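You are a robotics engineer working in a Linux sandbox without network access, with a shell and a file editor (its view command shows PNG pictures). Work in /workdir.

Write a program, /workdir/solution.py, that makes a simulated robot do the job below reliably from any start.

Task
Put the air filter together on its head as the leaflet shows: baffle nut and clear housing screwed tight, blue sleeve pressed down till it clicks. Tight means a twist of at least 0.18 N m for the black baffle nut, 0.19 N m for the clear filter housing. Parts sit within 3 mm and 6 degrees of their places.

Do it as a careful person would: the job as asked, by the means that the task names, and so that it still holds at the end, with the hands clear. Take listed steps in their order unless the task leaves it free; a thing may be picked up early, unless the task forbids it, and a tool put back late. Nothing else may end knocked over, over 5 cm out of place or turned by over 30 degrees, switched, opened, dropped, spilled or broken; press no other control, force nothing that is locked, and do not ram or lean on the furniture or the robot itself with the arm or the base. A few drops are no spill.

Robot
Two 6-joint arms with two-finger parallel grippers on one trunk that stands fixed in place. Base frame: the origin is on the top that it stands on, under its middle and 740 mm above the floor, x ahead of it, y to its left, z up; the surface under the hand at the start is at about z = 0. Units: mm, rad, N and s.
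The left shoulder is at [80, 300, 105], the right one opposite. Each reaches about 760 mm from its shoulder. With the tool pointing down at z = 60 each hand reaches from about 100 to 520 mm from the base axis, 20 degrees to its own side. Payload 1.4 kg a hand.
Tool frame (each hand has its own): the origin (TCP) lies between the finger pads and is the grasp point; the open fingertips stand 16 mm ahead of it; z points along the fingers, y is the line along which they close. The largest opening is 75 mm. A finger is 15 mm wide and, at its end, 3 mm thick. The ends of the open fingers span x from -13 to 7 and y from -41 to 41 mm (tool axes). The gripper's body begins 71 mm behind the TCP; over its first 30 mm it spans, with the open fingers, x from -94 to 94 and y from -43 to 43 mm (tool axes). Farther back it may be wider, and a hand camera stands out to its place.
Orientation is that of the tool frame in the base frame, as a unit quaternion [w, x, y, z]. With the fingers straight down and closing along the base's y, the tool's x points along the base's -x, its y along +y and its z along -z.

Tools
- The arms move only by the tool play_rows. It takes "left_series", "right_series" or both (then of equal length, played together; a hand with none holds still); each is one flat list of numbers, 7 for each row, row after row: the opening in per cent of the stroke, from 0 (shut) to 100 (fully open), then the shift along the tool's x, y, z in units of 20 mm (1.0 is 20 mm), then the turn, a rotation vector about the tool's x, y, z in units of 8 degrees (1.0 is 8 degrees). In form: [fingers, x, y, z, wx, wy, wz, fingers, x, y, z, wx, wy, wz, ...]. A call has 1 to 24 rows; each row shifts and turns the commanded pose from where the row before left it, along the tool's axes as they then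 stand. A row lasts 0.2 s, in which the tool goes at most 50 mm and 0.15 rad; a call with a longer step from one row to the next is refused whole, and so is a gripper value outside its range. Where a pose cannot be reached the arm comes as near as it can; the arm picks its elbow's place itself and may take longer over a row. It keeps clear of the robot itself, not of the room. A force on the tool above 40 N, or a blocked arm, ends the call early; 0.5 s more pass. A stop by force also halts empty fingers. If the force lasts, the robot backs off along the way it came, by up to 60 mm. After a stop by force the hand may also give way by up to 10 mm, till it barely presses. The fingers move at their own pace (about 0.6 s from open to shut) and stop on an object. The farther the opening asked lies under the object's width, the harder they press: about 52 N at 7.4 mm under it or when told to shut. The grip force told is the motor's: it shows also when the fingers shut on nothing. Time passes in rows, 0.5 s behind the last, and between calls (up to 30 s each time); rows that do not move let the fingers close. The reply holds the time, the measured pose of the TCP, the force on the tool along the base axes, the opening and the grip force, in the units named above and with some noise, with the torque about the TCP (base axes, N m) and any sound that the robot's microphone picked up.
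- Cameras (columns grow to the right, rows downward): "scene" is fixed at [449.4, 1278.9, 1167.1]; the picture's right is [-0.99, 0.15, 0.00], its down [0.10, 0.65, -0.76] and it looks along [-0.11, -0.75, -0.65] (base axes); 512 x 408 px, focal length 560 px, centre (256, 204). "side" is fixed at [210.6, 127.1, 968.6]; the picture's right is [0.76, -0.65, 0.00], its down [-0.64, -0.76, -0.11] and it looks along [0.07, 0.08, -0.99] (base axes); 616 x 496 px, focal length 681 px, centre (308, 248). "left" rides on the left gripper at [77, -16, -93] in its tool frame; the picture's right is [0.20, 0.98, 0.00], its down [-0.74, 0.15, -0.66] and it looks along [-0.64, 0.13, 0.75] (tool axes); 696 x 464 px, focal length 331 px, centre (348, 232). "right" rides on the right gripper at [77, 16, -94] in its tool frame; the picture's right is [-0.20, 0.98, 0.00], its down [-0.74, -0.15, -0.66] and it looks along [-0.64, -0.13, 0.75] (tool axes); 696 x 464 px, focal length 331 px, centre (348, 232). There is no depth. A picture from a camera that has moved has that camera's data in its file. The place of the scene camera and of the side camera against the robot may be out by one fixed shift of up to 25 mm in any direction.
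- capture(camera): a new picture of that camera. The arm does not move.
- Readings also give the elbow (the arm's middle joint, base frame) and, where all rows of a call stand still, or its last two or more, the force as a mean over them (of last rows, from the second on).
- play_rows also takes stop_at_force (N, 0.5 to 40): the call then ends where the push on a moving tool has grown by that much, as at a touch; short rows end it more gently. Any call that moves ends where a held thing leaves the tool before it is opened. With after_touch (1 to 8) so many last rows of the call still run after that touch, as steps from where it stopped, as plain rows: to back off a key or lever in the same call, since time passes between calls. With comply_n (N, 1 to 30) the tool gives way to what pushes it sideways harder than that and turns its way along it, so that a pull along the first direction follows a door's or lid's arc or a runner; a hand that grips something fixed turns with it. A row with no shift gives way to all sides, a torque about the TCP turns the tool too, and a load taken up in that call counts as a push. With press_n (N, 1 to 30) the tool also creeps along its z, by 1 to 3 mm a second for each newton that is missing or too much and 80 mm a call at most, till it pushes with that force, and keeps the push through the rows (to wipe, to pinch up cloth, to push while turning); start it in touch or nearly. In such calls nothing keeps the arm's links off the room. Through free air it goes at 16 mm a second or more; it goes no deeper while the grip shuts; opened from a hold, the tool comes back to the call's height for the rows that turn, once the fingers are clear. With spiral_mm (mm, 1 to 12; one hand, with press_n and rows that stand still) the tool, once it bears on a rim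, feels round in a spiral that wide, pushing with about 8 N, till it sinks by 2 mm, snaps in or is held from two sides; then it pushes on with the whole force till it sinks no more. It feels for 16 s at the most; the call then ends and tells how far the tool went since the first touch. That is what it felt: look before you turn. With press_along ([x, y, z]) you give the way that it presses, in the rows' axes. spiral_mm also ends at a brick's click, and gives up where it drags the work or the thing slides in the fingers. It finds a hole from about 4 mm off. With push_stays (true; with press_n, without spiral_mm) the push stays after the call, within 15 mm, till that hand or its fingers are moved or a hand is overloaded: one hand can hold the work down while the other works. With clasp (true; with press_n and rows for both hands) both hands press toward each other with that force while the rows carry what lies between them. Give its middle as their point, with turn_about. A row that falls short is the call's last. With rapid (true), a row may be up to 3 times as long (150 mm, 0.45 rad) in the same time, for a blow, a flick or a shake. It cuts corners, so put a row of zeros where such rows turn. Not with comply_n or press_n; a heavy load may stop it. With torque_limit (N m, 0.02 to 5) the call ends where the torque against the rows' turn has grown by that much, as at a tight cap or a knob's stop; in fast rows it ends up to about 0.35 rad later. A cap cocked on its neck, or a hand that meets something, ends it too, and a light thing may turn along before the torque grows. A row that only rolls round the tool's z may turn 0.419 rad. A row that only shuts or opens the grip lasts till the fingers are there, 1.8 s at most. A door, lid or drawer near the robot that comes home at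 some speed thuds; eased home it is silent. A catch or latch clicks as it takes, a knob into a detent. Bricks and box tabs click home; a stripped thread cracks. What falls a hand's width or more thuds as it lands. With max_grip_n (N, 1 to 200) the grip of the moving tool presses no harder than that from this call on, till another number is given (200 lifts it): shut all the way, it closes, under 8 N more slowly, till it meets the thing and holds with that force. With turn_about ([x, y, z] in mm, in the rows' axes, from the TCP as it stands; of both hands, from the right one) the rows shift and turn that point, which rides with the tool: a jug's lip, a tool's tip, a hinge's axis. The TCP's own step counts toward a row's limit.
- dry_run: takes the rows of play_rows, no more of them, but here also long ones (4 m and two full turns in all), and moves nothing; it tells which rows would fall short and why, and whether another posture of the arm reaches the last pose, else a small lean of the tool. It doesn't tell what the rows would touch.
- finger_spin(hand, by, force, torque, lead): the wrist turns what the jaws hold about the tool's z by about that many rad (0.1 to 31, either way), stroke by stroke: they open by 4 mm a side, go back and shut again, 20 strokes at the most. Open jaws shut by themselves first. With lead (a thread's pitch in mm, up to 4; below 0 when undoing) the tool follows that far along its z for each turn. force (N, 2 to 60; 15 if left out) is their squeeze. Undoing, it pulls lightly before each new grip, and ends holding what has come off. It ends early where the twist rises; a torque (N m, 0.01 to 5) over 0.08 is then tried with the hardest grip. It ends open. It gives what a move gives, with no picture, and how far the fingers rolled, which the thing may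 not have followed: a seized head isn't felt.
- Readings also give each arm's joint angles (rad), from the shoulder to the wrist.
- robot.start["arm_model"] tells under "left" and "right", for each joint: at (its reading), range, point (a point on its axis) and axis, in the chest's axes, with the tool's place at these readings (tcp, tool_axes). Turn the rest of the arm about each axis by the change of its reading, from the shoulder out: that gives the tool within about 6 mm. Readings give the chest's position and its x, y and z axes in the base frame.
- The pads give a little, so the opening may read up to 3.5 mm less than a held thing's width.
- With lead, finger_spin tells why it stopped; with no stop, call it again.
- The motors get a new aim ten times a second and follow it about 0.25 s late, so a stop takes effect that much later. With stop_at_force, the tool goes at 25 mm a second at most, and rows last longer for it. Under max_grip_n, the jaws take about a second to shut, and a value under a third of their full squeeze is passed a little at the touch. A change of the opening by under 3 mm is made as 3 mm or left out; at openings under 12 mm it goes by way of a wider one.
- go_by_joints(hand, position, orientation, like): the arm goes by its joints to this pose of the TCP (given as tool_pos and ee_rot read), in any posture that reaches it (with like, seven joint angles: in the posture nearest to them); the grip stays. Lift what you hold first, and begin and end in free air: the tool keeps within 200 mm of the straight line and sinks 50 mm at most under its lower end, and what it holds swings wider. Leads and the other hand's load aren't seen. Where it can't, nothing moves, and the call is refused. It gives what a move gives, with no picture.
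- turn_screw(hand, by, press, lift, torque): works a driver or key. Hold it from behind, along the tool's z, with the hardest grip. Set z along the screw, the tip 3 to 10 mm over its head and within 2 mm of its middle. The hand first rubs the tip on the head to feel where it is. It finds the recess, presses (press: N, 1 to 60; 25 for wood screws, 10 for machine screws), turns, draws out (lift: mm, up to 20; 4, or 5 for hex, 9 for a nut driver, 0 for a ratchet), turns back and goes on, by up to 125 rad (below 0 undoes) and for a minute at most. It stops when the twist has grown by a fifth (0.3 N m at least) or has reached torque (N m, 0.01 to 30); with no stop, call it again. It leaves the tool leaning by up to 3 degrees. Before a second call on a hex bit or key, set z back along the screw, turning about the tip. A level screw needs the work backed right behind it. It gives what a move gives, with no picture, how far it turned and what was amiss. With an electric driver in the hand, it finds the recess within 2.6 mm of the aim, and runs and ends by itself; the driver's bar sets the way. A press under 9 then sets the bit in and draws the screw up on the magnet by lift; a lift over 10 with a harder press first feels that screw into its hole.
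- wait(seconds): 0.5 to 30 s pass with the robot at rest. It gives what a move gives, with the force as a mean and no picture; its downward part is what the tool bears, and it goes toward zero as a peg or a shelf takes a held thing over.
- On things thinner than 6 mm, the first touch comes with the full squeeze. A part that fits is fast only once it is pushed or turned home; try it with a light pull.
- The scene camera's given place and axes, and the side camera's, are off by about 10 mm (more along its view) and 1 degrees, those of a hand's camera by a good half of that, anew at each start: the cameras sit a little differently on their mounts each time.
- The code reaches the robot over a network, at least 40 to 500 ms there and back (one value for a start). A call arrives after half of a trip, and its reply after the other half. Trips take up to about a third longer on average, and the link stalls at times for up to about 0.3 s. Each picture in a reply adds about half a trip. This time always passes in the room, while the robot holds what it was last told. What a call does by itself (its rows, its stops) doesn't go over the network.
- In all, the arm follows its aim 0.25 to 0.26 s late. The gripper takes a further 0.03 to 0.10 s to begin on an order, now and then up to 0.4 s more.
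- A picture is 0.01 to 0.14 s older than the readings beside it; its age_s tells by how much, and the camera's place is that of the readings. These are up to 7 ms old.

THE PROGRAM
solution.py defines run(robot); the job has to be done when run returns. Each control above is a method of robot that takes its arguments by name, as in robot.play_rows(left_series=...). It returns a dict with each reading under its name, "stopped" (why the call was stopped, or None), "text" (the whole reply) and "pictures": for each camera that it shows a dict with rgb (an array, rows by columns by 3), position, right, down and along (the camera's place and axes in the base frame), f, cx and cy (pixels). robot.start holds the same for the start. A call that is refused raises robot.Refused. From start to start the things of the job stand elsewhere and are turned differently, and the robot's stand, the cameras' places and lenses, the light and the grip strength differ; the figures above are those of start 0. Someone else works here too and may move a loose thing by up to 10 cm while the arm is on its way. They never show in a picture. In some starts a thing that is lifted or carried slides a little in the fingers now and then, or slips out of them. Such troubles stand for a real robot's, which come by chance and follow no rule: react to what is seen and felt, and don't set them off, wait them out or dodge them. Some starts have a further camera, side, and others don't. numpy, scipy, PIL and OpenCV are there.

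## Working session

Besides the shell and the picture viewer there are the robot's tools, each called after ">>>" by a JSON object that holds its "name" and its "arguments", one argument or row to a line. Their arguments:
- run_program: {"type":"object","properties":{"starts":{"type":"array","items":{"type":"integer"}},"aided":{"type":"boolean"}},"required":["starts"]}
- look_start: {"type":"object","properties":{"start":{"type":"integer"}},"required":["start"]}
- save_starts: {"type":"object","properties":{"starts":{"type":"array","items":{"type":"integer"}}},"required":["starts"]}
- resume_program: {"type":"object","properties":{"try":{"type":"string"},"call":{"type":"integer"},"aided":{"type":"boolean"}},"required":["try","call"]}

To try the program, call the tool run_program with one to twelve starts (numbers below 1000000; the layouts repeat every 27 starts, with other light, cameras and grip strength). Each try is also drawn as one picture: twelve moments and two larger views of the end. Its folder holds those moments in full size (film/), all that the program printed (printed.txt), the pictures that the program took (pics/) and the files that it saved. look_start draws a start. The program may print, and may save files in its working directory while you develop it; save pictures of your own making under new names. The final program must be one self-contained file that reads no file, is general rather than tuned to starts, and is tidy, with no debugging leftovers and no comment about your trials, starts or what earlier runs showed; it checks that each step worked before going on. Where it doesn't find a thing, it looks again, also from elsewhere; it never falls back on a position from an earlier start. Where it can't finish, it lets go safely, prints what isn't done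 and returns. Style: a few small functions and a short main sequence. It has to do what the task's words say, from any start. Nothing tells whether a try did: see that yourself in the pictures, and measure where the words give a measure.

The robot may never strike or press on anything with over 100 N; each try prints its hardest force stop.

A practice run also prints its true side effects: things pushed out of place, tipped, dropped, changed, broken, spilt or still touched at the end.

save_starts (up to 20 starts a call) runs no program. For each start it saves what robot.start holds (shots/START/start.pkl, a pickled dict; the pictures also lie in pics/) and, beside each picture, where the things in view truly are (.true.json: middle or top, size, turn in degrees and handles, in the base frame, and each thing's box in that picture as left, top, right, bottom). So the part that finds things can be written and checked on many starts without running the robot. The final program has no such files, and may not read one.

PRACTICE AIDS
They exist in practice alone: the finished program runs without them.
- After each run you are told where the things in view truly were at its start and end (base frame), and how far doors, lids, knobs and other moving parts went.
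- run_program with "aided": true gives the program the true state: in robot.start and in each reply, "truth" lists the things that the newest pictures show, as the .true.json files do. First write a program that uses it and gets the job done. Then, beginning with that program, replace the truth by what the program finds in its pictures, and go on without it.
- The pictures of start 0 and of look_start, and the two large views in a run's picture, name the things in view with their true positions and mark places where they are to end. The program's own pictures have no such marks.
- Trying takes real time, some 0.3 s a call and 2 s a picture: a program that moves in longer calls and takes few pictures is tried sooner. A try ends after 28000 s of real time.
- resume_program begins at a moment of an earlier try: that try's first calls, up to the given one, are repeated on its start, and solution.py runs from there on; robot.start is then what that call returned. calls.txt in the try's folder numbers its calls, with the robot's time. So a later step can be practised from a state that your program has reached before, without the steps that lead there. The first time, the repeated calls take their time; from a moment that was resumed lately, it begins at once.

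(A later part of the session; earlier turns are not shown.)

```bash
cd /workdir; cat src/k_steps.py src/z_main.py
```

```text
# ---------------------------------------------------------------- taking and setting down

def clasp(arm, part, force):
    arm.grip(0, force)
    if abs(arm.opening - 2 * part.radius) > 6:
        release(arm, part)
        raise Trouble('the fingers missed it')


def take(arm, part, T):
    """Grip the part, which stands at T between the fingers, as the arm's load."""
    clasp(arm, part, 45)
    held = inv(arm.tool) @ T
    arm.belief.grasp = frame(held[:3, 3] * [1, 0, 1], held[:3, 2] * [1, 0, 1], held[:3, 0] * [1, 0, 1])
    arm.belief.reset(HELD, 0, spread((1.2, 0.6, 1.2), np.array([0.7, 1.5, 0.01]) * DEG))
    arm.load = part


def release(arm, part):
    arm.grip(gape(part))
    arm.withdraw()


def holding_at(arm, T):
    """The tool's pose that brings the load to T."""
    return T @ inv(arm.where(HELD)) @ arm.tool


def pick(arm, part, tilt, spin):
    """Take the part off the table, looking at it again and again on the way."""
    grasp, expected = spun(np.eye(4), spin) @ grasp_of(part, tilt), arm.places[part]
    arm.grip(gape(part))
    arm.travel(posture_for(arm.hand, backed(expected @ grasp, HOVER)))
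    sighting = confirm(arm.look(), part, expected)
    note('  confirm %.2f' % sighting.score, sighting.pose[:3, 3]); keep(sighting.view, part, sighting)  #DEV
    if sighting.score < 0.5:
        del arm.places[part]
        raise Trouble('it is no longer in its place')
    learn_place(arm, part, sighting)
    if np.linalg.norm(twist(inv(expected) @ arm.places[part]) * [1, 1, 1, 100, 100, 100]) > 14:
        raise Trouble('it stands elsewhere')
    for distance in (28, 8):
        arm.settle(backed(arm.where(TARGET) @ grasp, distance), 1.5)
        if not arm.belief.measure(arm.look(), part, TARGET):
            arm.withdraw()
            raise Trouble('it has been moved')
    arm.settle(arm.where(TARGET) @ grasp)
    take(arm, part, spun(arm.where(TARGET), spin))
    del arm.places[part]
    lifted = backed(arm.tool, HOVER)
    arm.slide(raised(arm.tool, 10))
    arm.slide(lifted, 25)
    see_load(arm, arm.look())


def set_down(arm, spots):
    """Set the load down gently on the first of the spots that the hand can serve."""
    part, grasp = arm.load, (inv(arm.where(HELD)) @ arm.tool)[None]
    for spot in spots:
        merit = reach_merits(arm, part, raised(spot, 2), grasp)[0]
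        if merit.max() > -np.inf:
            break
    else:
        raise Trouble('there is no place to set it down')
    spot = spun(spot, SPINS[merit.argmax()])
    arm.travel(posture_for(arm.hand, raised(holding_at(arm, spot), 50)))
    see_load(arm, arm.look())
    arm.settle(raised(holding_at(arm, spot), 12), 2)
    arm.press(2, 8)
    arm.places[part] = spot
    release(arm, part)


def drag(arm, part):
    """Rake a part that no grasp reaches over the table with the shut fingers."""
    part.last_seen, (touch, shift) = arm.places[part][:3, 3], plan_drag(arm, part)
    note('DRAG', touch[:3, 2:].T, shift)  #DEV
    arm.grip(0, 20)
    arm.travel(posture_for(arm.hand, raised(touch, 40)))
    sighting = confirm(arm.look(), part, arm.places[part])
    note('  confirm %.2f' % sighting.score, sighting.pose[:3, 3]); keep(sighting.view, part, sighting)  #DEV
    if sighting.score > 0.5:
        learn_place(arm, part, sighting)
        touch, shift = plan_drag(arm, part)
        arm.settle(raised(touch, 10), 2)
        arm.press(3, 6)
        arm.follow(posture_for(arm.hand, pose(np.outer(SHARES, shift)) @ arm.tool), 8, **arm.pressing(3))
        arm.slide(raised(arm.tool, 50))
        part.last_seen = part.last_seen + shift


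def fetch(arm, part):
    """Take the part for the head; where no grasp serves for both, first bring it to a better place."""
    move = plan_move(arm, part)
    if move.merit == -np.inf:
        arm.travel(HIGH)
        arm.other.travel(HIGH)
        move = plan_move(arm, part)
    note('PLAN', part.name, '%.1f' % move.merit, 'tilt %.0f' % (move.tilt / DEG), '' if move.spot is None else move.spot[:3, 2:].T)  #DEV
    if move.merit == -np.inf:
        try:
            return drag(arm, part)
        finally:
            del arm.places[part]
    pick(arm, part, move.tilt, move.spin)
    if move.spot is not None:
        set_down(arm, [move.spot] + free_spots(arm, part))


# ---------------------------------------------------------------- work at the head

def stance(arm):
    """Where the load's lower face is, in the fixture's frame."""
    return (inv(arm.where(HEAD)) @ arm.where(HELD))[:3, 3]


def over_stud(arm, spin, height):
    """The tool's pose that holds the load on the stud's axis."""
    return holding_at(arm, spun(raised(arm.where(HEAD), height), spin))


def align(arm, spin):
    """Bring the load onto the stud's axis above the stack, checked by sight."""
    for _ in range(4):
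        view = arm.look()
        see_load(arm, view)
        see_head(arm, view)
        note('align miss', stance(arm))  #DEV
        if np.linalg.norm((stance(arm) - arm.load.entry * Z) * [1, 1, 0.3]) < 1.5 and angle(arm.where(HELD)[:3, 2], Z) < 2 * DEG:
            return
        arm.settle(over_stud(arm, spin, arm.load.entry))


def lower(arm, spin):
    """Lower the load to its guide in short steps, each making up for the drift of the last, unless it is held up."""
    lag = 0
    while stance(arm)[2] > arm.load.touch + 1 and lag < 6:
        goal = max(stance(arm)[2] - 5, (stance(arm)[2] + 3 * arm.load.touch) / 4 - 0.5)
        arm.slide(over_stud(arm, spin, goal), 6)
        lag = 0.7 * lag + stance(arm)[2] - goal


def sink(arm):
    """Let the load down until it is home or bears on something."""
    before = np.inf
    while arm.load.seat + 1.5 < stance(arm)[2] < before - 1.5:
        before = stance(arm)[2]
        arm.press(4, min(24, 2 + int((before - arm.load.seat) / 2.5)))


def start_thread(arm):
    """Give the load a first turn under light pressure, and try by a pull whether its thread has caught."""
    axis = arm.where(HELD)
    arm.follow(posture_for(arm.hand, spun(axis, -FIRST_TURN * SHARES) @ inv(axis) @ arm.tool), **arm.pressing(3))
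    before = stance(arm)[2]
    arm.press(-5, 3)
    if stance(arm)[2] > before + 3.5:
        raise Trouble('its thread did not catch')


def insert(arm):
    """Put the load on the head and let go of it."""
    part = arm.load
    if np.hypot(*stance(arm)[:2]) < 30:
        arm.slide(raised(arm.tool, part.entry + 3 - stance(arm)[2]), 8)
    merit = head_merits(arm, part, (inv(arm.where(HELD)) @ arm.tool)[None])[0]
    if merit.max() == -np.inf:
        return set_down(arm, free_spots(arm, part))
    spin = SPINS[merit.argmax()]
    arm.travel(posture_for(arm.hand, over_stud(arm, spin, part.entry + 3)))
    align(arm, spin)
    checkpoint('over_' + part.name.split()[-1], arm, spin=spin)  #DEV
    lower(arm, spin)
    if part is not HOUSING:
        sink(arm)
    if part is NUT or stance(arm)[2] > part.caught:
        arm.press(5, 2, spiral_mm=4)
        sink(arm)
    if stance(arm)[2] > part.caught:
        raise Trouble('it did not go on')
    if part is NUT:
        start_thread(arm)
    on_head(part, True)
    release(arm, part)


def reach_onto_head(arm, part, height):
    """Bring the open fingers round a part on the head; returns the tool's poses along its longest clockwise stroke."""
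    tilt, first, length = plan_stroke(arm, part, raised(arm.where(HEAD), height))
    note('STROKE', tilt / DEG, length / DEG)  #DEV
    if length < 0.5:
        raise Trouble('there is no room to grip it')
    stroke = spun(pose(height * Z), first - length * np.linspace(0, 1, 21)) @ grasp_of(part, tilt)
    if part is SLEEVE:
        stroke = stroke[10:]
    arm.grip(gape(part))
    way_in = arm.way_out(posture_for(arm.hand, arm.where(HEAD) @ stroke[0]))[::-1]
    arm.travel(way_in[0])
    arm.follow(way_in, 20)
    arm.settle(arm.where(HEAD) @ stroke[0], 2)
    see_head(arm, arm.look())
    arm.settle(arm.where(HEAD) @ stroke[0], 1.5)
    return arm.where(HEAD) @ stroke


def take_off_head(arm, part, height):
    """Take hold of a part that sits badly on the head."""
    grasp = reach_onto_head(arm, part, height)[0]
    take(arm, part, frame(arm.where(HEAD)[:3, 3] + height * Z, Z, np.cross(grasp[:3, 1], Z)))
    on_head(part, False)


def turn_once(arm, part, stroke, force, pace, torque):
    """Grip, turn along the stroke and go back open. Tells whether the torque stopped the turn."""
    clasp(arm, part, force)
    stopped = arm.follow(posture_for(arm.hand, stroke[1:]), pace, torque_limit=torque)
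    arm.grip(gape(part))
    reached = np.argmin(np.linalg.norm(turn_of(inv(stroke) @ arm.tool), axis=1))
    arm.follow(posture_for(arm.hand, stroke[reached::-1]), 42)
    arm.settle(stroke[0], 2)
    return 'torque' in (stopped or '')


def screw_tight(arm, part):
    """Run the part down its thread in quick strokes and tighten it in a slow one. Tells whether it is tight."""
    stroke = reach_onto_head(arm, part, part.seat + 1)
    checkpoint('stroke_' + part.name.split()[-1], arm, stroke=stroke)  #DEV
    tight = any(turn_once(arm, part, stroke, 25, 35, 0.12) and turn_once(arm, part, stroke, 60, 12, TIGHT) for _ in range(20))
    arm.withdraw()
    return tight


def press_home(arm, part):
    """Press the part down, harder and harder, until it is heard to click. Tells whether it was."""
    def clicked():
        return 'snap' in arm.sounds or 'click' in arm.sounds

    if not clicked():
        reach_onto_head(arm, part, part.seat + 1)
        clasp(arm, part, 60)
        for force in (10, 15, 20, 25, 30):
            if not clicked():
                arm.press(force, 4)
        arm.press(1, 6)
        release(arm, part)
    return clicked()


# ---------------------------------------------------------------- the job

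def mount(arm, part):
    """Do whatever the part needs next, until it is fast and seen to be home."""
    fasten = {NUT: screw_tight, HOUSING: screw_tight, SLEEVE: press_home}.get(part)
    fast, arm.sounds, arm.setbacks = fasten is None, '', 0
    for _ in range(30):
        try:
            if arm.load:
                insert(arm)
            elif part in arm.places:
                fetch(arm, part)
            elif (height := inspect(arm, part)) is None:
                search(arm, part)
            elif fast and abs(height - part.seat) < 3:
                return
            elif fasten and height < part.caught:
                fast = fasten(arm, part)
            else:
                take_off_head(arm, part, height)
        except (Trouble, arm.robot.Refused) as trouble:
            print(f'{part.name}: {trouble}')
            arm.setbacks += 1
            note('TROUBLE', part.name, trouble)  #DEV
    raise Trouble(f'the {part.name} could not be mounted')


def clear_away(arm):
    """Set down what the hand still holds, and raise it."""
    try:
        if arm.load:
            set_down(arm, free_spots(arm, arm.load))
        arm.travel(HIGH)
    except (Trouble, arm.robot.Refused) as trouble:
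        print(f'The hand stays where it is: {trouble}')


def run(robot):
    places, to_do = {}, list(PARTS)
    left, right = Arm(robot, 'left', places), Arm(robot, 'right', places)
    left.other, right.other = right, left
    try:
        fresh = not resumed(left, to_do)  #DEV
        wake(left)
        survey(left)
        fresh and checkpoint('survey', left)  #DEV
        while to_do:
            _NOW[0] = PARTS.index(to_do[0])  #DEV
            mount(left, to_do[0])
            to_do.pop(0)
            _NOW[0] += 1; checkpoint('done_' + PARTS[_NOW[0] - 1].name.split()[-1], left)  #DEV
    except (Trouble, robot.Refused) as trouble:
        print(f'Giving up, as {trouble}. Not done:', ', '.join(part.name for part in to_do))
    clear_away(left)
```

```bash
cd /workdir; cat src/d_find.py src/e_kin.py src/f_route.py src/g_belief.py
```

```text
# ---------------------------------------------------------------- finding things on the table

Sighting = namedtuple('Sighting', 'score pose rest view')


def on_table(spots):
    """Poses from rows of x, y and turn about the vertical."""
    spots = np.asarray(spots, float)
    return pose(spots * [1, 1, 0], spots[..., 2:] * Z)


def is_round(thing, rest):
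    return thing is not FIXTURE and rest[2, 2] != 0


def colour_peaks(view, likeness, thing, height, middle, reach):
    """The places within reach of the middle that show a patch of the thing's colour and size."""
    steps = np.arange(-reach - 3 * thing.radius, reach + 3 * thing.radius, 3)
    places = grid(middle[0] + steps, middle[1] + steps, [height])
    chart = view.sample(likeness, view.project(np.eye(4), places)).reshape(len(steps), -1)
    size = thing.radius / 3
    chart = cv2.GaussianBlur(chart, (0, 0), 0.7 * size) - cv2.GaussianBlur(chart, (0, 0), 1.6 * size)
    peaks = np.flatnonzero((chart == cv2.dilate(chart, np.ones((2 * round(size) + 1,) * 2))) & (chart > 0.015))
    peaks = peaks[np.linalg.norm(places[peaks, :2] - middle[:2], axis=1) < reach]
    return places[peaks[np.argsort(-chart.flat[peaks])][:4]]


def colour_match(view, likeness, thing, T):
    """How well the thing's colour fills its outline at this pose, and stops there."""
    at, normal = view.trace(T, thing.outline(view.eye(T)))
    seen, wall = view.sample(view.free, at) > 0, 5 * view.f / np.linalg.norm(view.eye(T))
    around = view.patch(T, thing.hull, 8) & ~view.patch(T, thing.hull, 3) & (view.free > 0)
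    if seen.mean() < 0.5 or not around.any():
        return 0
    inner = np.maximum(*(view.sample(likeness, (at - depth * normal)[seen]) for depth in (1.5, wall if thing is HOUSING else 1.5)))
    return np.percentile(inner, 70) * (1 - likeness[around].mean()) ** 2


def belied(view, T):
    """Whether the housing's brass drain would be in view at this pose, at a place that is not yellow at all."""
    drain = np.outer(np.arange(89, 98, 2), Z) + 3 * unit(view.eye(T) * [1, 1, 0])
    at = view.project(T, drain[~hidden(drain, view.eye(T), cylinders=HOUSING.solids[:2])])
    blue = view.sample(view.contrast, at)[view.sample(view.free, at) > 0, 2] if len(at) else ()
    return len(blue) > 2 and min(blue) > 0.1


def best_fit(view, thing, rest, spot, turns):
    """The best fit of a thing that rests near the spot, turned about the vertical by about one of the turns."""
    step = max(thing.radius, 18) / 7
    across = np.arange(-5, 6) * step
    along = np.arange(-11, 12) * step if thing is HOUSING and not is_round(thing, rest) else across
    poses = on_table(grid(spot[:1], spot[1:2], turns))[:, None] @ on_table(grid(along, across, [0])) @ rest
    blur = int(np.clip(0.5 * step * view.f / np.linalg.norm(spot - view.camera[:3, 3]), 1, 4))
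    merit = np.ravel([view.agreement(P, thing.outline(view.eye(P[len(P) // 2]))[::3], blur) for P in poses])
    poses, fits = poses.reshape(-1, 4, 4), []
    for _ in range(min(len(turns), 3)):
        T = poses[merit.argmax()]
        merit[np.linalg.norm(place(poses, thing.hull[:1])[:, 0] - place(T, thing.hull[0]), axis=1) < 2.5 * step] = -1
        fits.append(view.fit(T, thing.outline, T, spread(12, 4 * DEG), (4 * blur, 3 * blur, 2 * blur, 3, 2, 2)))
    if thing is HOUSING:
        ways = [np.eye(4)] + [frame(77 * Z, -Z, X)] * (len(turns) > 3)
        others = [backed(fit.pose @ way, shift) for fit in fits for way in ways for shift in (-COLLAR, 0, COLLAR)]
        fits += [view.fit(T, thing.outline, T, spread(6, 4 * DEG), (5, 3, 2, 2)) for T in others]
        fits = [fit._replace(share=fit.share / 2) if belied(view, fit.pose) else fit for fit in fits]
    return max(fits, key=lambda fit: (fit.share - 0.3) * fit.samples)


def find(view, thing, rest, middle=WORKPLACE, reach=520):
    """The best sighting of a thing that rests on the table in the given way."""
    likeness, best = view.likeness(thing.colour), Sighting(0, None, rest, view)
    turns = np.arange(0, 1 if is_round(thing, rest) else 360 if thing is HOUSING else 180, 7.5) * DEG
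    for peak in colour_peaks(view, likeness, thing, place(rest, thing.hull)[:, 2].mean(), middle, reach):
        fit = best_fit(view, thing, rest, peak, turns)
        score = fit.share * np.sqrt(colour_match(view, likeness, thing, fit.pose))
        if score > best.score:
            best = Sighting(score, fit.pose, rest, view)
    return best


def confirm(view, part, T):
    """A sighting of the part by its outline alone, close to where it is thought to rest."""
    rest = min(part.rests, key=lambda rest: abs(rest[2, 2] - T[2, 2]))
    spot = T @ inv(rest)
    turns = np.arctan2(spot[1, 0], spot[0, 0]) + np.array([0] if is_round(part, rest) else [-0.1, 0, 0.1])
    fit = best_fit(view, part, rest, spot[:3, 3], turns)
    return Sighting(fit.share, fit.pose, rest, view)


LEAFLET_COLOUR = np.float32([(0.78, -0.21, 0.26), (0.35, 0.08, 0.09)])
LEAFLET_FACE = frame((0, -96.5, 0), (0, -265, 134), X)
LEAFLET_EDGES = rectangle((-210, 0), (210, 297), 0, 25)


def find_leaflet(views):
    """The pose on the table at which the leaflet's pale face best fits all the views, and how well."""
    views = [(view, view.likeness(LEAFLET_COLOUR)) for view in views]
    spots = grid(np.arange(150, 800, 35), np.arange(-450, 600, 35), np.arange(0, 360, 10) * DEG)
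    for gap, step in ((28, 12), (12, 4), (5, 0)):
        faces, merit = on_table(spots) @ LEAFLET_FACE, np.zeros(len(spots))
        edges = LEAFLET_EDGES[::2 if gap > 20 else 1]
        for view, likeness in views:
            inner, outer = (view.project(faces, edges[:, 0] + way * gap * edges[:, 2]) for way in (-1, 1))
            contrast = (view.sample(likeness, inner) - view.sample(likeness, outer) - 0.1)
            seen = view.sample(view.free, inner) * view.sample(view.free, outer)
            merit += (contrast * seen).mean(1) * (place(inv(faces), view.camera[None, :3, 3])[:, 0, 2] > 0)
        best = spots[np.argsort(-merit)[:4]]
        spots = (best[:, None] + grid(*[range(-2, 3)] * 3) * [step, step, step / 4 * DEG]).reshape(-1, 3)
    return on_table(best[0]), merit.max()


# ---------------------------------------------------------------- kinematics and collision model
# A posture is the six joint angles of either arm; all functions take stacks of them.

BASES = {'left': np.array([60., 300, 105]), 'right': np.array([60., -300, 105])}
LIMITS = np.array([(-2.58, -1.535, 0.035, -1.535, 0.035, -2.059), (2.58, 2.059, 3.054, 1.535, 3.106, 2.059)])
SHOULDER, UPPER_ARM, FOREARM, WRIST, KINK, TOOL = 20, 264, 252.3, 74, 0.2402, np.array([44, 0, 166.2])
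DOWN = np.diag([-1., 1, -1, 1])


def hinge(shift, axis, turn):
    """Poses shifted so far and turned about the coordinate axis 0, 1 or 2."""
    T = np.tile(pose(shift), np.shape(turn) + (1, 1))
    i, j = (axis + 1) % 3, (axis + 2) % 3
    T[..., i, i] = T[..., j, j] = np.cos(turn)
    T[..., j, i], T[..., i, j] = np.sin(turn), -np.sin(turn)
    return T


def links(hand, q):
    """The poses of the upper arm, the forearm, the wrist, the hand before its roll and the tool."""
    q = np.moveaxis(q, -1, 0)
    upper = hinge(BASES[hand], 2, -q[0]) @ hinge(SHOULDER * X, 1, q[1])
    fore = upper @ hinge(UPPER_ARM * Z, 1, q[2] - KINK)
    wrist = fore @ hinge(FOREARM * Z, 1, q[3] + KINK)
    neck = wrist @ hinge(WRIST * Z, 0, np.pi / 2 - q[4])
    return upper, fore, wrist, neck, neck @ hinge(0 * Z, 2, -q[5]) @ pose(TOOL)


def tool_at(hand, q):
    return links(hand, q)[-1]


def posture_for(hand, T):
    """The posture for a tool pose; out of reach, the elbow is stretched beyond its limit."""
    w = T[..., :3, 3] - T[..., :3, :3] @ TOOL - BASES[hand]
    swing = -np.arctan2(w[..., 1], w[..., 0])
    M = hinge(0 * Z, 2, swing) @ T
    pitch = np.arctan2(M[..., 0, 2], M[..., 2, 2]) % (2 * np.pi)
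    out, up = np.hypot(w[..., 0], w[..., 1]) - SHOULDER - WRIST * np.sin(pitch), w[..., 2] - WRIST * np.cos(pitch)
    far = np.hypot(out, up)
    lift = np.arctan2(out, up) - np.arccos(np.clip((UPPER_ARM ** 2 + far ** 2 - FOREARM ** 2) / (2 * UPPER_ARM * far), -1, 1))
    bend = np.arccos(np.clip((far ** 2 - UPPER_ARM ** 2 - FOREARM ** 2) / (2 * UPPER_ARM * FOREARM), -1, 1)) + KINK
    return np.stack([swing, lift, bend, pitch - lift - bend, np.arccos(np.clip(-M[..., 1, 2], -1, 1)),
                     -np.arctan2(M[..., 1, 0], M[..., 1, 1])], -1)


def slack(q):
    """How far the posture is from a joint's limit or a stretched elbow."""
    return np.minimum(np.minimum(q - LIMITS[0], LIMITS[1] - q).min(-1), (q[..., 2] - KINK - 0.15) / 3)


def balls(points, radius):
    return np.column_stack([points, np.full(len(points), radius)])


FINGER_BALLS = np.array([(-3, 1.5, 14, 2), (5, 1.5, 14, 2), (-14, 2, 2, 2), (4, 3, 0, 3), (-8, 4, -12, 4), (-26, 4, -12, 3),
                         (2, 7, -22, 5), (-38, 6, -26, 4), (-18, 8, -30, 7), (-1, 11, -38, 8), (-50, 9, -42, 7),
                         (-25, 13, -50, 11), (-4, 14, -55, 11), (-50, 14, -58, 11), (-74, 12, -60, 10)])
HAND_BALLS = np.vstack([balls(grid((-79, -55, -31, -7), (-29, 0, 29), [-86]), 17), balls(grid([-44], [0], (-120, -155)), 34),
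                        [(10, -8, -125, 14), (35, -12, -120, 12), (60, -15, -114, 12), (88, -18, -106, 22)]])
LINK_BALLS = [balls(grid([0], [0], np.linspace(90, UPPER_ARM, 5)), 40), balls(grid([0], [0], np.linspace(0, FOREARM, 7)), 36),
              balls(grid([0], [0], [0, WRIST / 2]), 40), balls([(0, 0, 0), (-58, 0, 0)], 38)]


def tool_balls(hand, opening):
    fingers = FINGER_BALLS + [0, opening / 2, 0, 0]
    return np.vstack([fingers, fingers * [1, -1, 1, 1], HAND_BALLS * [1, np.sign(BASES[hand][1]), 1, 1]])


def gap(points, body):
    """The signed distance of points from a body's boxes and its cylinders round z."""
    radial, gaps = np.hypot(points[..., 0], points[..., 1]), []
    sides = [[np.abs(points[..., k] - (low[k] + high[k]) / 2) - (high[k] - low[k]) / 2 for k in range(3)] for low, high in body.boxes]
    sides += [[radial - r, np.abs(points[..., 2] - (low + high) / 2) - (high - low) / 2] for r, low, high in body.solids]
    for side in sides:
        gaps.append(np.sqrt(sum(np.maximum(s, 0) ** 2 for s in side)) + np.minimum(np.maximum.reduce(side), 0))
    return np.minimum.reduce(gaps)


Body = namedtuple('Body', 'boxes solids')
LEAFLET = Body((((-214, -4, -10), (214, 301, 4)),), ())
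MAST = [(Body([], [(52, 0, 50), (42, 50, 105)]), np.eye(4)), (Body([], [(25, 0, 800)]), frame(90 * Z, (-1, 0, 3), X))]
ARM_FOOT, ARM_LINK = Body([], [(50, -105, 45)]), Body([], [(38, 0, UPPER_ARM)])
ARM_HAND = Body((((-96, -64, -100), (10, 64, 16)), ((-140, -45, -270), (-5, 45, -100)), ((-5, -36, -135), (105, 36, -88))), ())


def clearance(hand, q, carried, bodies):
    """The least room between the arm, with these balls on its tool, and the bodies or its own upper arm."""
    frames, sets = links(hand, q), LINK_BALLS + [carried]
    points = np.concatenate([place(T, s[:, :3]) for T, s in zip(frames, sets)], -2)
    radii = np.concatenate(sets)[:, 3]
    own = np.minimum(gap(place(inv(frames[0]) @ frames[-1], carried[:, :3]), ARM_LINK),
                     gap(points[..., -len(carried):, :] - BASES[hand], ARM_FOOT)) - carried[:, 3]
    return np.minimum.reduce([(gap(place(inv(T), points), body) - radii).min(-1) for body, T in bodies] + [own.min(-1)])


# ---------------------------------------------------------------- routes

HIGH = np.array([0, -0.05, 1.29, 1.48, np.pi / 2, 0])
ABOVE_PARTS = (Body([((-2000, -2000, -500), (2000, 2000, 45))], []), np.eye(4))
TABLE = (Body([((-2000, -2000, -500), (2000, 2000, 0))], []), np.eye(4))
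RANDOM = np.random.default_rng(0)
SHARES = np.linspace(0.1, 1, 10)


def through(corners, steps):
    """Postures along straight legs in joint space; corners is (..., number of corners, 6)."""
    share = np.linspace(0, 1, steps + 1)[1:, None]
    legs = corners[..., :-1, None, :] * (1 - share) + corners[..., 1:, None, :] * share
    return legs.reshape(corners.shape[:-2] + (-1, 6))


def route(hand, start, goal, carried, bodies, room=30):
    """The corners of a short way that keeps this much room, or near its ends as much as they leave; and its shortfall."""
    ends = np.array([start, goal])
    places = tool_at(hand, ends)[:, :3, 3]

    def shortfall(corners, steps):
        q = through(corners, steps)
        away = np.linalg.norm(tool_at(hand, q)[..., None, :3, 3] - places, axis=-1)
        misses = []
        for group in (bodies, [ABOVE_PARTS]):
            need = np.minimum((clearance(hand, ends, carried, group) - 3 + 0.2 * away).min(-1), room)
            misses.append((need - clearance(hand, q, carried, group)).max(-1))
        return np.maximum(np.maximum(*misses), 0)

    best = ends, shortfall(ends, 40)
    for wide in np.linspace(0.15, 1.3, 10):
        if best[1] == 0:
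            break
        along = np.sort(RANDOM.uniform(-0.2, 1.2, (24, 2, 1)).clip(0, 1), 1)
        vias = start + along * (goal - start)
        vias[..., 1:4] += (HIGH - vias)[..., 1:4] * RANDOM.uniform(0.3, 1, (24, 2, 1)) * min(wide, 1)
        vias = np.clip(vias + RANDOM.normal(0, 0.25 * wide, vias.shape), *(LIMITS + [[0.1], [-0.1]]))
        vias[..., 2] = np.maximum(vias[..., 2], KINK + 0.4)
        ways = np.concatenate([np.tile(start, (24, 1, 1)), vias, np.tile(goal, (24, 1, 1))], 1)
        way = ways[np.argmin(20 * shortfall(ways, 10) + np.abs(np.diff(ways, axis=1)).sum((1, 2)))]
        best = min(best, (way, shortfall(way, 25)), key=lambda found: found[1])
    return best


# ---------------------------------------------------------------- what an arm believes

OFFSET, SAG, PLAY, MOUNTING, HEAD, TARGET, HELD = (slice(*ends) for ends in itertools.pairwise((0, 6, 10, 16, 22, 25, 28, 34)))
PLAY_DOUBT = np.diag(np.array([0.1, 0.15, 0.2, 0.35, 0.3, 0.2]) * DEG) ** 2


class Belief:
    """A Kalman filter for the errors of an arm's joints and camera mount and for the poses of what it works on:
    the fixture, the part to be picked (target) and the part in the fingers (held)."""

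    def __init__(self, hand):
        self.hand, self.x, self.P = hand, np.zeros(HELD.stop), np.zeros((HELD.stop,) * 2)
        self.mount, self.rest, self.grasp = MOUNT, np.eye(4), np.eye(4)
        self.reset(OFFSET, np.array([0, -0.5, 1.3, -0.5, 0, 0]) * DEG, np.diag(np.array([0.05, 0.6, 1, 2, 2, 2]) * DEG) ** 2)
        self.reset(SAG, np.array([1.5, 0, 10, 8]) * DEG, np.diag(np.array([1, 1, 5, 5]) * DEG) ** 2)
        self.reset(PLAY, 0, PLAY_DOUBT)
        self.reset(MOUNTING, 0, spread(0.8, 0.25 * DEG))

    def reset(self, slot, value, doubt):
        self.P[slot], self.P[:, slot] = 0, 0
        self.x[slot], self.P[slot, slot] = value, doubt

    def put(self, slot, T, turn=0.2):
        """Begin anew with a thing that rests on the table at about this pose."""
        self.reset(slot, [*T[:2, 3], np.arctan2(T[1, 0], T[0, 0])], np.diag([40, 40, turn]) ** 2)

    def moved(self, change):
        """The joints' play is forgotten as they turn."""
        keep = np.exp(-np.abs(change).max() / 0.15)
        self.x[PLAY] *= keep
        self.P[PLAY] *= keep
        self.P[:, PLAY] *= keep
        self.P[PLAY, PLAY] += (1 - keep ** 2) * PLAY_DOUBT

    def error(self, x, q):
        """True posture less read posture; each joint sags by the lever, in metres, of the hand's weight."""
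        upper, fore, wrist, neck, tool = links(self.hand, q)
        weight = tool[..., :3, :] @ (-30, 0, -120, 1)
        levers = [np.cross(way * T[..., :3, k], T[..., :3, 3] - weight)[..., 2] / 1000
                  for T, k, way in ((upper, 1, 1), (fore, 1, 1), (wrist, 1, 1), (neck, 0, -1))]
        return x[..., OFFSET] + x[..., PLAY] + (x[..., SAG] * np.stack(levers, -1)) @ np.eye(6)[1:5]

    def tool(self, x, q):
        return tool_at(self.hand, q + self.error(x, q))

    def camera(self, x, q):
        return self.tool(x, q) @ self.mount @ twisted(x[..., MOUNTING])

    def thing(self, slot, x, q):
        if slot == HELD:
            return self.tool(x, q) @ self.grasp @ twisted(x[..., HELD])
        return on_table(x[..., slot]) @ (self.rest if slot == TARGET else np.eye(4))

    def measure(self, view, thing, slot, guess=None, least=0.4):
        """Fit the thing to a hand camera's view. If the fit is good enough, learn from it and tell its share."""
        xs = self.x + 1e-5 * np.eye(len(self.x) + 1, len(self.x), -1)
        seen = inv(self.camera(xs, view.read)) @ self.thing(slot, xs, view.read)
        H = twist(inv(seen[0]) @ seen[1:]).T / 1e-5
        doubt = H @ self.P @ H.T + spread(0.25, 0.15 * DEG)
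        prior = view.camera @ seen[0]
        if guess is None:
            tries = prior @ twisted(RANDOM.multivariate_normal(np.zeros(6), 2 * doubt, 800))
            guesses = [prior, tries[np.argmax(view.agreement(tries, thing.outline(view.eye(prior))[::2], 1))]]
        else:
            guesses = [guess]
        fit = max((view.fit(T, thing.outline, prior, doubt, (4, 3, 2, 2)) for T in guesses), key=lambda f: f.share)
        change = twist(inv(prior) @ fit.pose)
        note('  measure', thing.name, 'share %.2f' % fit.share, change / [1, 1, 1, DEG, DEG, DEG], 'chi %.0f' % (change @ inv(doubt) @ change))  #DEV
        sketch(view, thing, prior, fit)  #DEV
        if fit.share < least:
            return 0
        gain = self.P @ H.T @ inv(doubt)
        self.x += gain @ change
        self.P -= gain @ (doubt - fit.doubt) @ gain.T
        self.P = (self.P + self.P.T) / 2
        return fit.share
```

```bash
cd /workdir; cat src/h_arm.py src/i_plan.py; cat tools/devhooks.py; cat tools/build.py
```

```text
# ---------------------------------------------------------------- driving an arm

class Trouble(Exception):
    """A step did not work."""


class Arm:
    """One arm, moved in true poses. places maps each thing on the table to its pose; both arms share it."""

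    def __init__(self, robot, hand, places):
        self.robot, self.hand, self.places, self.belief = robot, hand, places, Belief(hand)
        self.reading, self.aperture, self.load, self.other = robot.start, 75, None, None
        self.sounds, self.setbacks = '', 0

    @property
    def read(self):
        w, *xyz = self.reading[self.hand + '_ee_rot']
        return posture_for(self.hand, pose(self.reading[self.hand + '_tool_pos'], Rotation.from_quat([*xyz, w]).as_rotvec()))

    @property
    def posture(self):
        return self.read + self.belief.error(self.belief.x, self.read)

    @property
    def tool(self):
        return tool_at(self.hand, self.posture)

    @property
    def opening(self):
        return self.reading[self.hand + '_opening']

    def as_read(self, postures):
        return postures - self.belief.error(self.belief.x, postures)

    def slack(self, postures):
        return slack(postures - self.belief.x[OFFSET])

    def where(self, slot):
        return self.belief.thing(slot, self.belief.x, self.read)

    def bodies(self, without=None):
        """All that the arm must keep clear of."""
        upper, fore, _, _, tool = links(self.other.hand, self.other.posture)
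        arm = [(ARM_FOOT, pose(BASES[self.other.hand])), (ARM_LINK, upper), (ARM_LINK, fore), (ARM_HAND, tool)]
        return MAST + arm + [(thing, T) for thing, T in self.places.items() if thing is not without]

    def carried(self):
        own = tool_balls(self.hand, self.opening)
        return own if self.load is None else np.vstack([own, self.load.balls(inv(self.tool) @ self.where(HELD))])

    def play(self, steps, **options):
        """Play steps of the tool (shift and turn in its own axes); returns why it stopped early, if it did."""
        rows = np.column_stack([np.full(len(steps), self.aperture / 0.75), np.divide(steps, [20] * 3 + [8 * DEG] * 3)])
        for first in range(0, len(rows), 24):
            before, options[self.hand + '_series'] = self.read, rows[first:first + 24].ravel().tolist()
            self.reading = self.robot.play_rows(**options)
            self.belief.moved(self.read - before)
            trace(self, 'play_rows', options)  #DEV
            stopped = self.reading['stopped']
            self.sounds += str(self.reading.get('heard', ''))
            if self.load and (self.opening < 2 * self.load.radius - 8 or 'left the tool' in (stopped or '')):
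                self.load.last_seen, self.load = self.tool[:3, 3], None
                raise Trouble('it slipped out of the fingers')
            if stopped:
                return stopped

    def follow(self, postures, pace=35, **options):
        """Go through these true postures, at so many mm a row."""
        q = np.vstack([self.read, self.as_read(postures)])
        q = np.vstack([q[0], through(q, -(-60 // len(postures)))])
        T = tool_at(self.hand, q)
        steps = twist(inv(T[:-1]) @ T[1:])
        effort = np.maximum(np.linalg.norm(steps[:, :3], axis=1), 300 * np.linalg.norm(steps[:, 3:], axis=1)) / pace
        rows = np.r_[0, np.cumsum(effort + 1e-9)]
        marks = np.linspace(0, rows[-1], int(rows[-1]) + 2)
        T = tool_at(self.hand, np.column_stack([np.interp(marks, rows, joint) for joint in q.T]))
        return self.play(twist(inv(T[:-1]) @ T[1:]), **options)

    def slide(self, goal, pace=15):
        """Go straight to a true pose of the tool."""
        start = self.tool
        if self.follow(posture_for(self.hand, start @ twisted(SHARES[:, None] * twist(inv(start) @ goal))), pace):
            raise Trouble('the hand met something')

    def settle(self, goal, within=1.0):
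        """Go straight to a true pose, and make up for what the soft joints leave."""
        for _ in range(3):
            if np.linalg.norm(twist(inv(self.tool) @ goal) * [1, 1, 1, 60, 60, 60]) > within:
                self.slide(goal)

    def travel(self, goal):
        """Go to a true posture by a free way."""
        corners, shortfall = route(self.hand, self.posture, goal, self.carried(), self.bodies())
        note('travel', self.hand, goal, len(corners), 'short %.0f' % shortfall)  #DEV
        if shortfall > 22:
            raise Trouble('there is no free way')
        if self.follow(corners[1:]):
            raise Trouble('the arm was stopped on its way')

    def way_out(self, posture):
        """The freest short way from a posture: back along the fingers, upward, or up from the shoulder."""
        tool = tool_at(self.hand, posture)
        lines = posture_for(self.hand, np.array([backed(tool, 80 * SHARES), raised(tool, 80 * SHARES)]))
        ways = np.vstack([lines, [posture - np.outer(0.25 * SHARES, np.eye(6)[1])]])
        room = clearance(self.hand, ways, self.carried(), self.bodies() + [TABLE])
        merit = np.minimum(room, 20).mean(1) + room.min(1) + 300 * np.minimum(self.slack(ways).min(1), 0)
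        note('way out', merit, room.min(1))  #DEV
        return ways[merit.argmax()]

    def withdraw(self):
        self.follow(self.way_out(self.posture), 20)

    def pressing(self, force):
        """The options of a call that presses straight down, or with a force below zero pulls straight up."""
        lower = tool_at(self.hand, self.as_read(posture_for(self.hand, raised(self.tool, -20 * np.sign(force)))))
        return {'press_n': abs(force), 'press_along': unit((inv(tool_at(self.hand, self.read)) @ lower)[:3, 3]).tolist()}

    def press(self, force, rows, **options):
        return self.play(np.zeros((rows, 6)), **self.pressing(force), **options)

    def grip(self, aperture, force=60):
        self.aperture, self.load = aperture, None
        self.play(np.zeros((1, 6)), max_grip_n=force)

    def picture(self):
        _CALLS[0] += 1  #DEV
        return spy(self, self.robot.capture(camera=self.hand))['pictures'][self.hand]  #DEV
        return self.robot.capture(camera=self.hand)['pictures'][self.hand]

    def look(self):
        view = hand_view(self.picture(), self.tool, self.belief.mount, self.opening)
        view.read = self.read
        return self.corrected(view)

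    def corrected(self, view):
        """The view, with its camera where the arm now believes it to have been."""
        view.camera = self.belief.camera(self.belief.x, view.read)
        return view


# ---------------------------------------------------------------- choosing grasps
# The fingers close across a part's axis. A grasp has a spin about that axis, and a tilt of the fingers against it.

TILTS = np.array([0, 7, 15, 22, 30, 37, 45, 55, 65, 77, 90, 103, 115, 125, 135]) * DEG
TILTS = np.r_[TILTS, -TILTS[1:]]
SPINS = np.arange(0, 360, 12) * DEG
HOVER, DRAG, FIRST_TURN = 85, 90, 1.0
Move = namedtuple('Move', 'merit tilt spin spot')


def spun(T, spin):
    return T @ pose(turn=np.multiply.outer(spin, Z))


def grasp_of(part, tilt):
    """The tool's pose in the part's frame; a flat part is held by the very tips of the fingers."""
    tilt = np.asarray(tilt, float)[..., None]
    if part.height < 20:
        hold, pad = np.where(np.cos(tilt) < 0, part.height - part.hold, part.hold), (1 + 5 * np.sin(tilt) * np.sign(np.cos(tilt))) * X + 16 * Z
    else:
        hold, pad = part.hold, 8 * Z - X
    return pose(hold * Z, -tilt * Y) @ DOWN @ pose(-pad)


def gape(part):
    return min(2 * part.radius + 18, 75)


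def merits(arm, part, ways, shut=False):
    """How good each of these ways (rows of tool poses) is for the hand; -inf where it cannot be gone."""
    q, own = posture_for(arm.hand, ways), tool_balls(arm.hand, 0 if shut else gape(part))
    ease = arm.slack(q).min(-1)
    heights = ways[..., 2, :3] @ own[:, :3].T + ways[..., 2, 3:] - own[:, 3]
    above = (heights + np.where(own[:, 2] > -20, 20, 0)).min((-1, -2))
    merit, fit = np.full(ease.shape, -np.inf), (ease > 0.04) & (heights.min((-1, -2)) > 0.3) & (above > 3)
    if fit.any():
        room = np.minimum(clearance(arm.hand, q[fit], own, arm.bodies(part)).min(-1), above[fit])
        cost = 12 / np.clip(room, 1, 20) + 0.1 / np.minimum(ease[fit], 0.25) + 0.1 * np.abs(q[fit][:, 0, 5])
        merit[fit] = np.where(room > 3, -cost - 4 * np.abs(ways[fit][:, 0, 2, 1]), -np.inf)
    return merit


def tools_at(T, grasps):
    """The tool's poses for a part at T, by grasp and by spin."""
    return spun(T, SPINS) @ grasps[:, None]


def reach_merits(arm, part, T, grasps):
    """By grasp and spin: how good it is to come along the fingers to a part at T, and to see it meanwhile."""
    tools = tools_at(T, grasps)
    line = place(tools, 16 * Z + np.outer(SHARES[:6], arm.belief.mount[:3, 3] - 16 * Z))
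    view = np.minimum.reduce([gap(place(inv(B), line), body).min(-1) for body, B in arm.bodies(part)])
    return merits(arm, part, backed(tools[:, :, None], np.array([0, 30, HOVER]))) - np.clip(10 - view, 0, 15) / 4


def head_merits(arm, part, grasps):
    """By grasp and spin: how good it is to lower the part onto the head, and to start its thread if it has one."""
    stops = [(part.entry + 3, 0), ((part.entry + part.seat) / 2, 0), (part.seat, 0)]
    stops += [(part.seat, -FIRST_TURN / 2), (part.seat, -FIRST_TURN)] * (part is NUT)
    return merits(arm, part, np.stack([tools_at(spun(raised(arm.places[FIXTURE], z), turn), grasps) for z, turn in stops], 2))


def best_move(arm, take, put, spot=None):
    """The best tilt for taking and putting; after setbacks, chance has a growing say."""
    take = take - arm.setbacks / 4 * np.add.outer(*(RANDOM.exponential(size=n) for n in take.shape))
    total = take.max(1) + put.max(1) - 0.6 * np.abs(TILTS)
    k = total.argmax()
    return Move(total[k], TILTS[k], SPINS[take[k].argmax()], spot)


def free_spots(arm, part):
    """Poses, in random order, at which the part could rest well within the arm's reach and clear of other things."""
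    swing, out = RANDOM.uniform(-1.3, 0.7, 300), RANDOM.uniform(230, 480, 300)
    points = BASES[arm.hand] * [1, 1, 0] + np.column_stack([out * np.cos(swing), out * np.sin(swing), 0 * out])
    room = np.minimum.reduce([gap(place(inv(T), points + 30 * Z), body) for body, T in arm.bodies(part)])
    spots = on_table(points + np.outer(RANDOM.uniform(0, 2 * np.pi, 300), Z))[room > 35 + max(part.radius, part.height / 2)]
    return [spot @ part.rests[k % len(part.rests)] for k, spot in enumerate(spots)]


def plan_move(arm, part):
    """How to take the part to the head, or else to a spot from where that can be done."""
    grasps = grasp_of(part, TILTS)
    take, head = reach_merits(arm, part, arm.places[part], grasps), head_merits(arm, part, grasps)
    best = best_move(arm, take, head)
    for tried, spot in enumerate(free_spots(arm, part)[:120] if take.max() > -np.inf else ()):
        if best.merit > -9 - tried / 10:
            break
        there = reach_merits(arm, part, spot, grasps)
        first = best_move(arm, take, there, spot)
        best = max(best, first._replace(merit=first.merit + best_move(arm, there, head).merit), key=lambda move: move.merit)
    return best


def plan_drag(arm, part):
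    """A pose of the shut fingers behind the part, and the shift by which they rake it to a nearer or freer place."""
    hull = place(arm.places[part], part.hull) * [1, 1, 0]
    middle, ways = hull.mean(0) + 6 * Z, spun(np.eye(4), SPINS)
    lanes = place(pose(middle) @ ways, DRAG * np.outer(SHARES, Y))
    room = np.minimum.reduce([gap(place(inv(T), lanes), body) for body, T in arm.bodies(part)]) - part.radius
    far = np.linalg.norm((lanes[:, -1] - BASES[arm.hand])[:, :2], axis=1)
    gain = np.minimum(room[:, -1], 60) - np.maximum(far - 450, 0)
    hooks = spun(pose(turn=np.outer(np.arange(-55, 11, 5) * DEG, X)) @ DOWN, np.array([[0], [np.pi]])).reshape(-1, 4, 4)
    for k in [k for k in np.argsort(-gain) if room[k].min() > 5]:
        shift = DRAG * ways[k, :3, 1]
        behind = middle + shift / DRAG * (((hull - middle) @ shift).min() / DRAG - 10)
        tools = backed(pose(behind) @ ways[k] @ hooks, 16)
        merit = merits(arm, part, pose([40 * Z, 0 * Z, shift / 2, shift]) @ tools[:, None], shut=True)
        if merit.max() > -np.inf:
            return tools[merit.argmax()], shift
    raise Trouble('it cannot be reached')


def plan_stroke(arm, part, T):
    """The tilt, first spin and length of the longest clockwise stroke on a part at T."""
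    tilts = TILTS[np.abs(TILTS) < 50 * DEG]
    free = merits(arm, part, tools_at(T, grasp_of(part, tilts))[:, :, None]) > -6
    steps = np.cumprod([np.roll(free, k, 1) for k in range(len(SPINS))], 0).sum(0) - 1
    row, first = np.unravel_index(np.argmax(steps - 3 * np.abs(tilts)[:, None]), steps.shape)
    return tilts[row], SPINS[first], steps[row, first] * SPINS[1]

import pickle as _pk, os as _os, time as _time
np.set_printoptions(precision=2, suppress=True, linewidth=200)
_NOW = [0]; _LOG = [None]; _N = [0]; _CALLS = [0]
def note(*a):
    if _LOG[0] is None: _LOG[0] = open('log.txt', 'w')
    print(*a, file=_LOG[0], flush=True)
def trace(arm, control, arguments):
    _CALLS[0] += 1
    r, h = arm.reading, arm.hand; T = arm.tool
    opts = ' '.join(f'{k}={np.round(v, 2)}' for k, v in arguments.items() if 'series' not in k and k not in ('hand', 'press_along', 'turn_about'))
    n = sum(len(v) // 7 for k, v in arguments.items() if 'series' in k)
    extra = {k: v for k, v in r.items() if k not in ('t', 'text', 'stopped', 'pictures', 'truth') and not k.startswith(('left_', 'right_', 'chest')) and 'joints allow' not in k}
    held = ''
    if arm.load is not None and FIXTURE in arm.places and arm.belief.P[HEAD, HEAD].any():
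        rel = inv(arm.where(HEAD)) @ arm.where(HELD)
        if np.hypot(*rel[:2, 3]) < 30: held = 'rel %s' % rel[:3, 3].round(1)
    note(f'#{_CALLS[0]} t={r["t"]:.0f} {h[0]} {control[:6]}{n} {opts}', T[:3, 3].round(1), held, 'F', *r[h + '_force'], 'M', *r[h + '_moment'], 'op', r[h + '_opening'], r[h + '_finger_force'], (r['stopped'] or '')[:110], extra or '')
    spy(arm, r)
    if control != 'play_rows':
        note('   TEXT', ' | '.join(l for l in r['text'].split('\n') if not l.startswith(('left_', 'right_', 'chest', 't:')) and 'joints allow' not in l))
def sketch(view, thing, prior, fit):
    _os.makedirs('fits', exist_ok=True)
    im = cv2.resize(view.rgb.astype(np.uint8), None, fx=2, fy=2, interpolation=cv2.INTER_CUBIC)
    for T, c in ((prior, (255, 0, 255)), (fit.pose, (0, 255, 0))):
        uv = view.project(T, thing.outline(view.eye(T))[:, 0])
        for u, f in zip(uv, view.sample(view.free, uv)):
            if np.abs(u).max() < 3000: cv2.circle(im, tuple(int(round(2 * k + .5)) for k in u), 1, c if f else (255, 0, 0), -1 if c[1] else 1) if c[1] else cv2.circle(im, tuple(int(round(2 * k + .5)) for k in u), 0, c, -1)
    name = f'fits/{_CALLS[0]:03d}_{_N[0]:03d}_{thing.name.split()[-1]}'; _N[0] += 1
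    cv2.imwrite(name + '.jpg', im[..., ::-1], [1, 90])
    _pk.dump(dict(rgb=view.rgb.astype(np.uint8), f=view.f, camera=view.camera, free=np.packbits(view.free), prior=prior, pose=fit.pose, share=fit.share), open(name + '.pkl', 'wb')) if KEEP[0] else None
KEEP = [True]
def keep(view, part, s):
    if _CALLS[0] < 27: return
    _os.makedirs('fits', exist_ok=True)
    _pk.dump(dict(rgb=view.rgb.astype(np.uint8), f=view.f, camera=view.camera, free=np.packbits(view.free), known=np.packbits(view.known | (view.free > 9)), prior=s.pose, pose=s.pose, share=s.score), open(f'fits/{_CALLS[0]:03d}_sight_{part.name.split()[-1]}.pkl', 'wb'))
_TRUE = {}
def spy(arm, reply):
    for t in reply.get('truth') or ():
        if arm.load is None and FIXTURE.mounted and t['name'].endswith(FIXTURE.mounted[-1].name) and t['name'] in _TRUE and (_TRUE[t['name']]['centre'], _TRUE[t['name']]['tilt']) != (t['centre'], t['tilt']): note('    NOW', t['name'], t['centre'], 'tilt', t['tilt'])
        _TRUE[t['name']] = t
        if arm.load is not None and t['name'].endswith(arm.load.name) and FIXTURE.mounted:
            stud = [v for k, v in _TRUE.items() if k.endswith(FIXTURE.mounted[-1].name)]
            d = np.array(t['centre']) - np.array(stud[0]['centre']) * [1, 1, 0]
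            held = arm.where(HELD); b = place(held, arm.load.height / 2 * Z) - arm.where(HEAD)[:3, 3]
            if np.hypot(*d[:2]) < 30: note('    TRUTH middle', d, 'tilt', t['tilt'], 'believed', b.round(1), 'tilt %.1f' % (angle(held[:3, 2], Z) / DEG), 'lower face', (held[:3, 3] - arm.where(HEAD)[:3, 3]).round(1))
    return reply
def _things(): return {t.name if hasattr(t, 'name') else 'leaflet': t for t in (*PARTS, FIXTURE, LEAFLET)}
def checkpoint(tag, left, **more):
    names = {id(t): n for n, t in _things().items()}
    arms = [dict(belief=a.belief.__dict__, aperture=a.aperture, load=a.load and a.load.name, **{k: v for k, v in a.__dict__.items() if k in ('awake',)}) for a in (left, left.other)]
    _pk.dump(dict(arms=arms, places={names[id(t)]: T for t, T in left.places.items()}, mounted=[p.name for p in FIXTURE.mounted], calls=_CALLS[0], now=_NOW[0], more=more), open(f'ck_{tag}.pkl', 'wb'))
    note('CHECKPOINT', tag, 'call', _CALLS[0])
def restore(path, left):
    d, things = _pk.load(open(path, 'rb')), _things()
    left.places.update({things[n]: T for n, T in d['places'].items()})
    _NOW[0] = d.get('now', len(d['mounted'])); FIXTURE.mounted = tuple(things[n] for n in d['mounted']); _CALLS[0] = d['calls']
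    for a, s in zip((left, left.other), d['arms']):
        a.belief.__dict__.update(s.pop('belief')); a.load = things.get(s.pop('load')); a.__dict__.update(s)
    return d['more']
def resumed(left, to_do):
    if left.robot.start['t'] > 1 and _os.path.exists('/workdir/resume.txt'):
        restore(open('/workdir/resume.txt').read().strip(), left); del to_do[:_NOW[0]]; return True
import sys,glob
dev='final' not in sys.argv
parts=[open(f).read() for f in sorted(glob.glob('/workdir/src/[a-y]_*.py'))]
extra=[a for a in sys.argv[1:] if a.endswith('.py')]
s=''.join(parts)+(open('/workdir/tools/devhooks.py').read() if dev else '')+''.join(open(f).read() for f in (extra or ['/workdir/src/z_main.py']))
if dev: s=s.replace('        wake(left)\n        survey(left)\n','        fresh and wake(left)\n        fresh and survey(left)\n')
if not dev: s=''.join(l for l in s.splitlines(True) if '#DEV' not in l)
open('/workdir/solution.py','w').write(s); compile(s,'solution.py','exec'); print(len(s.splitlines()),'lines')
```

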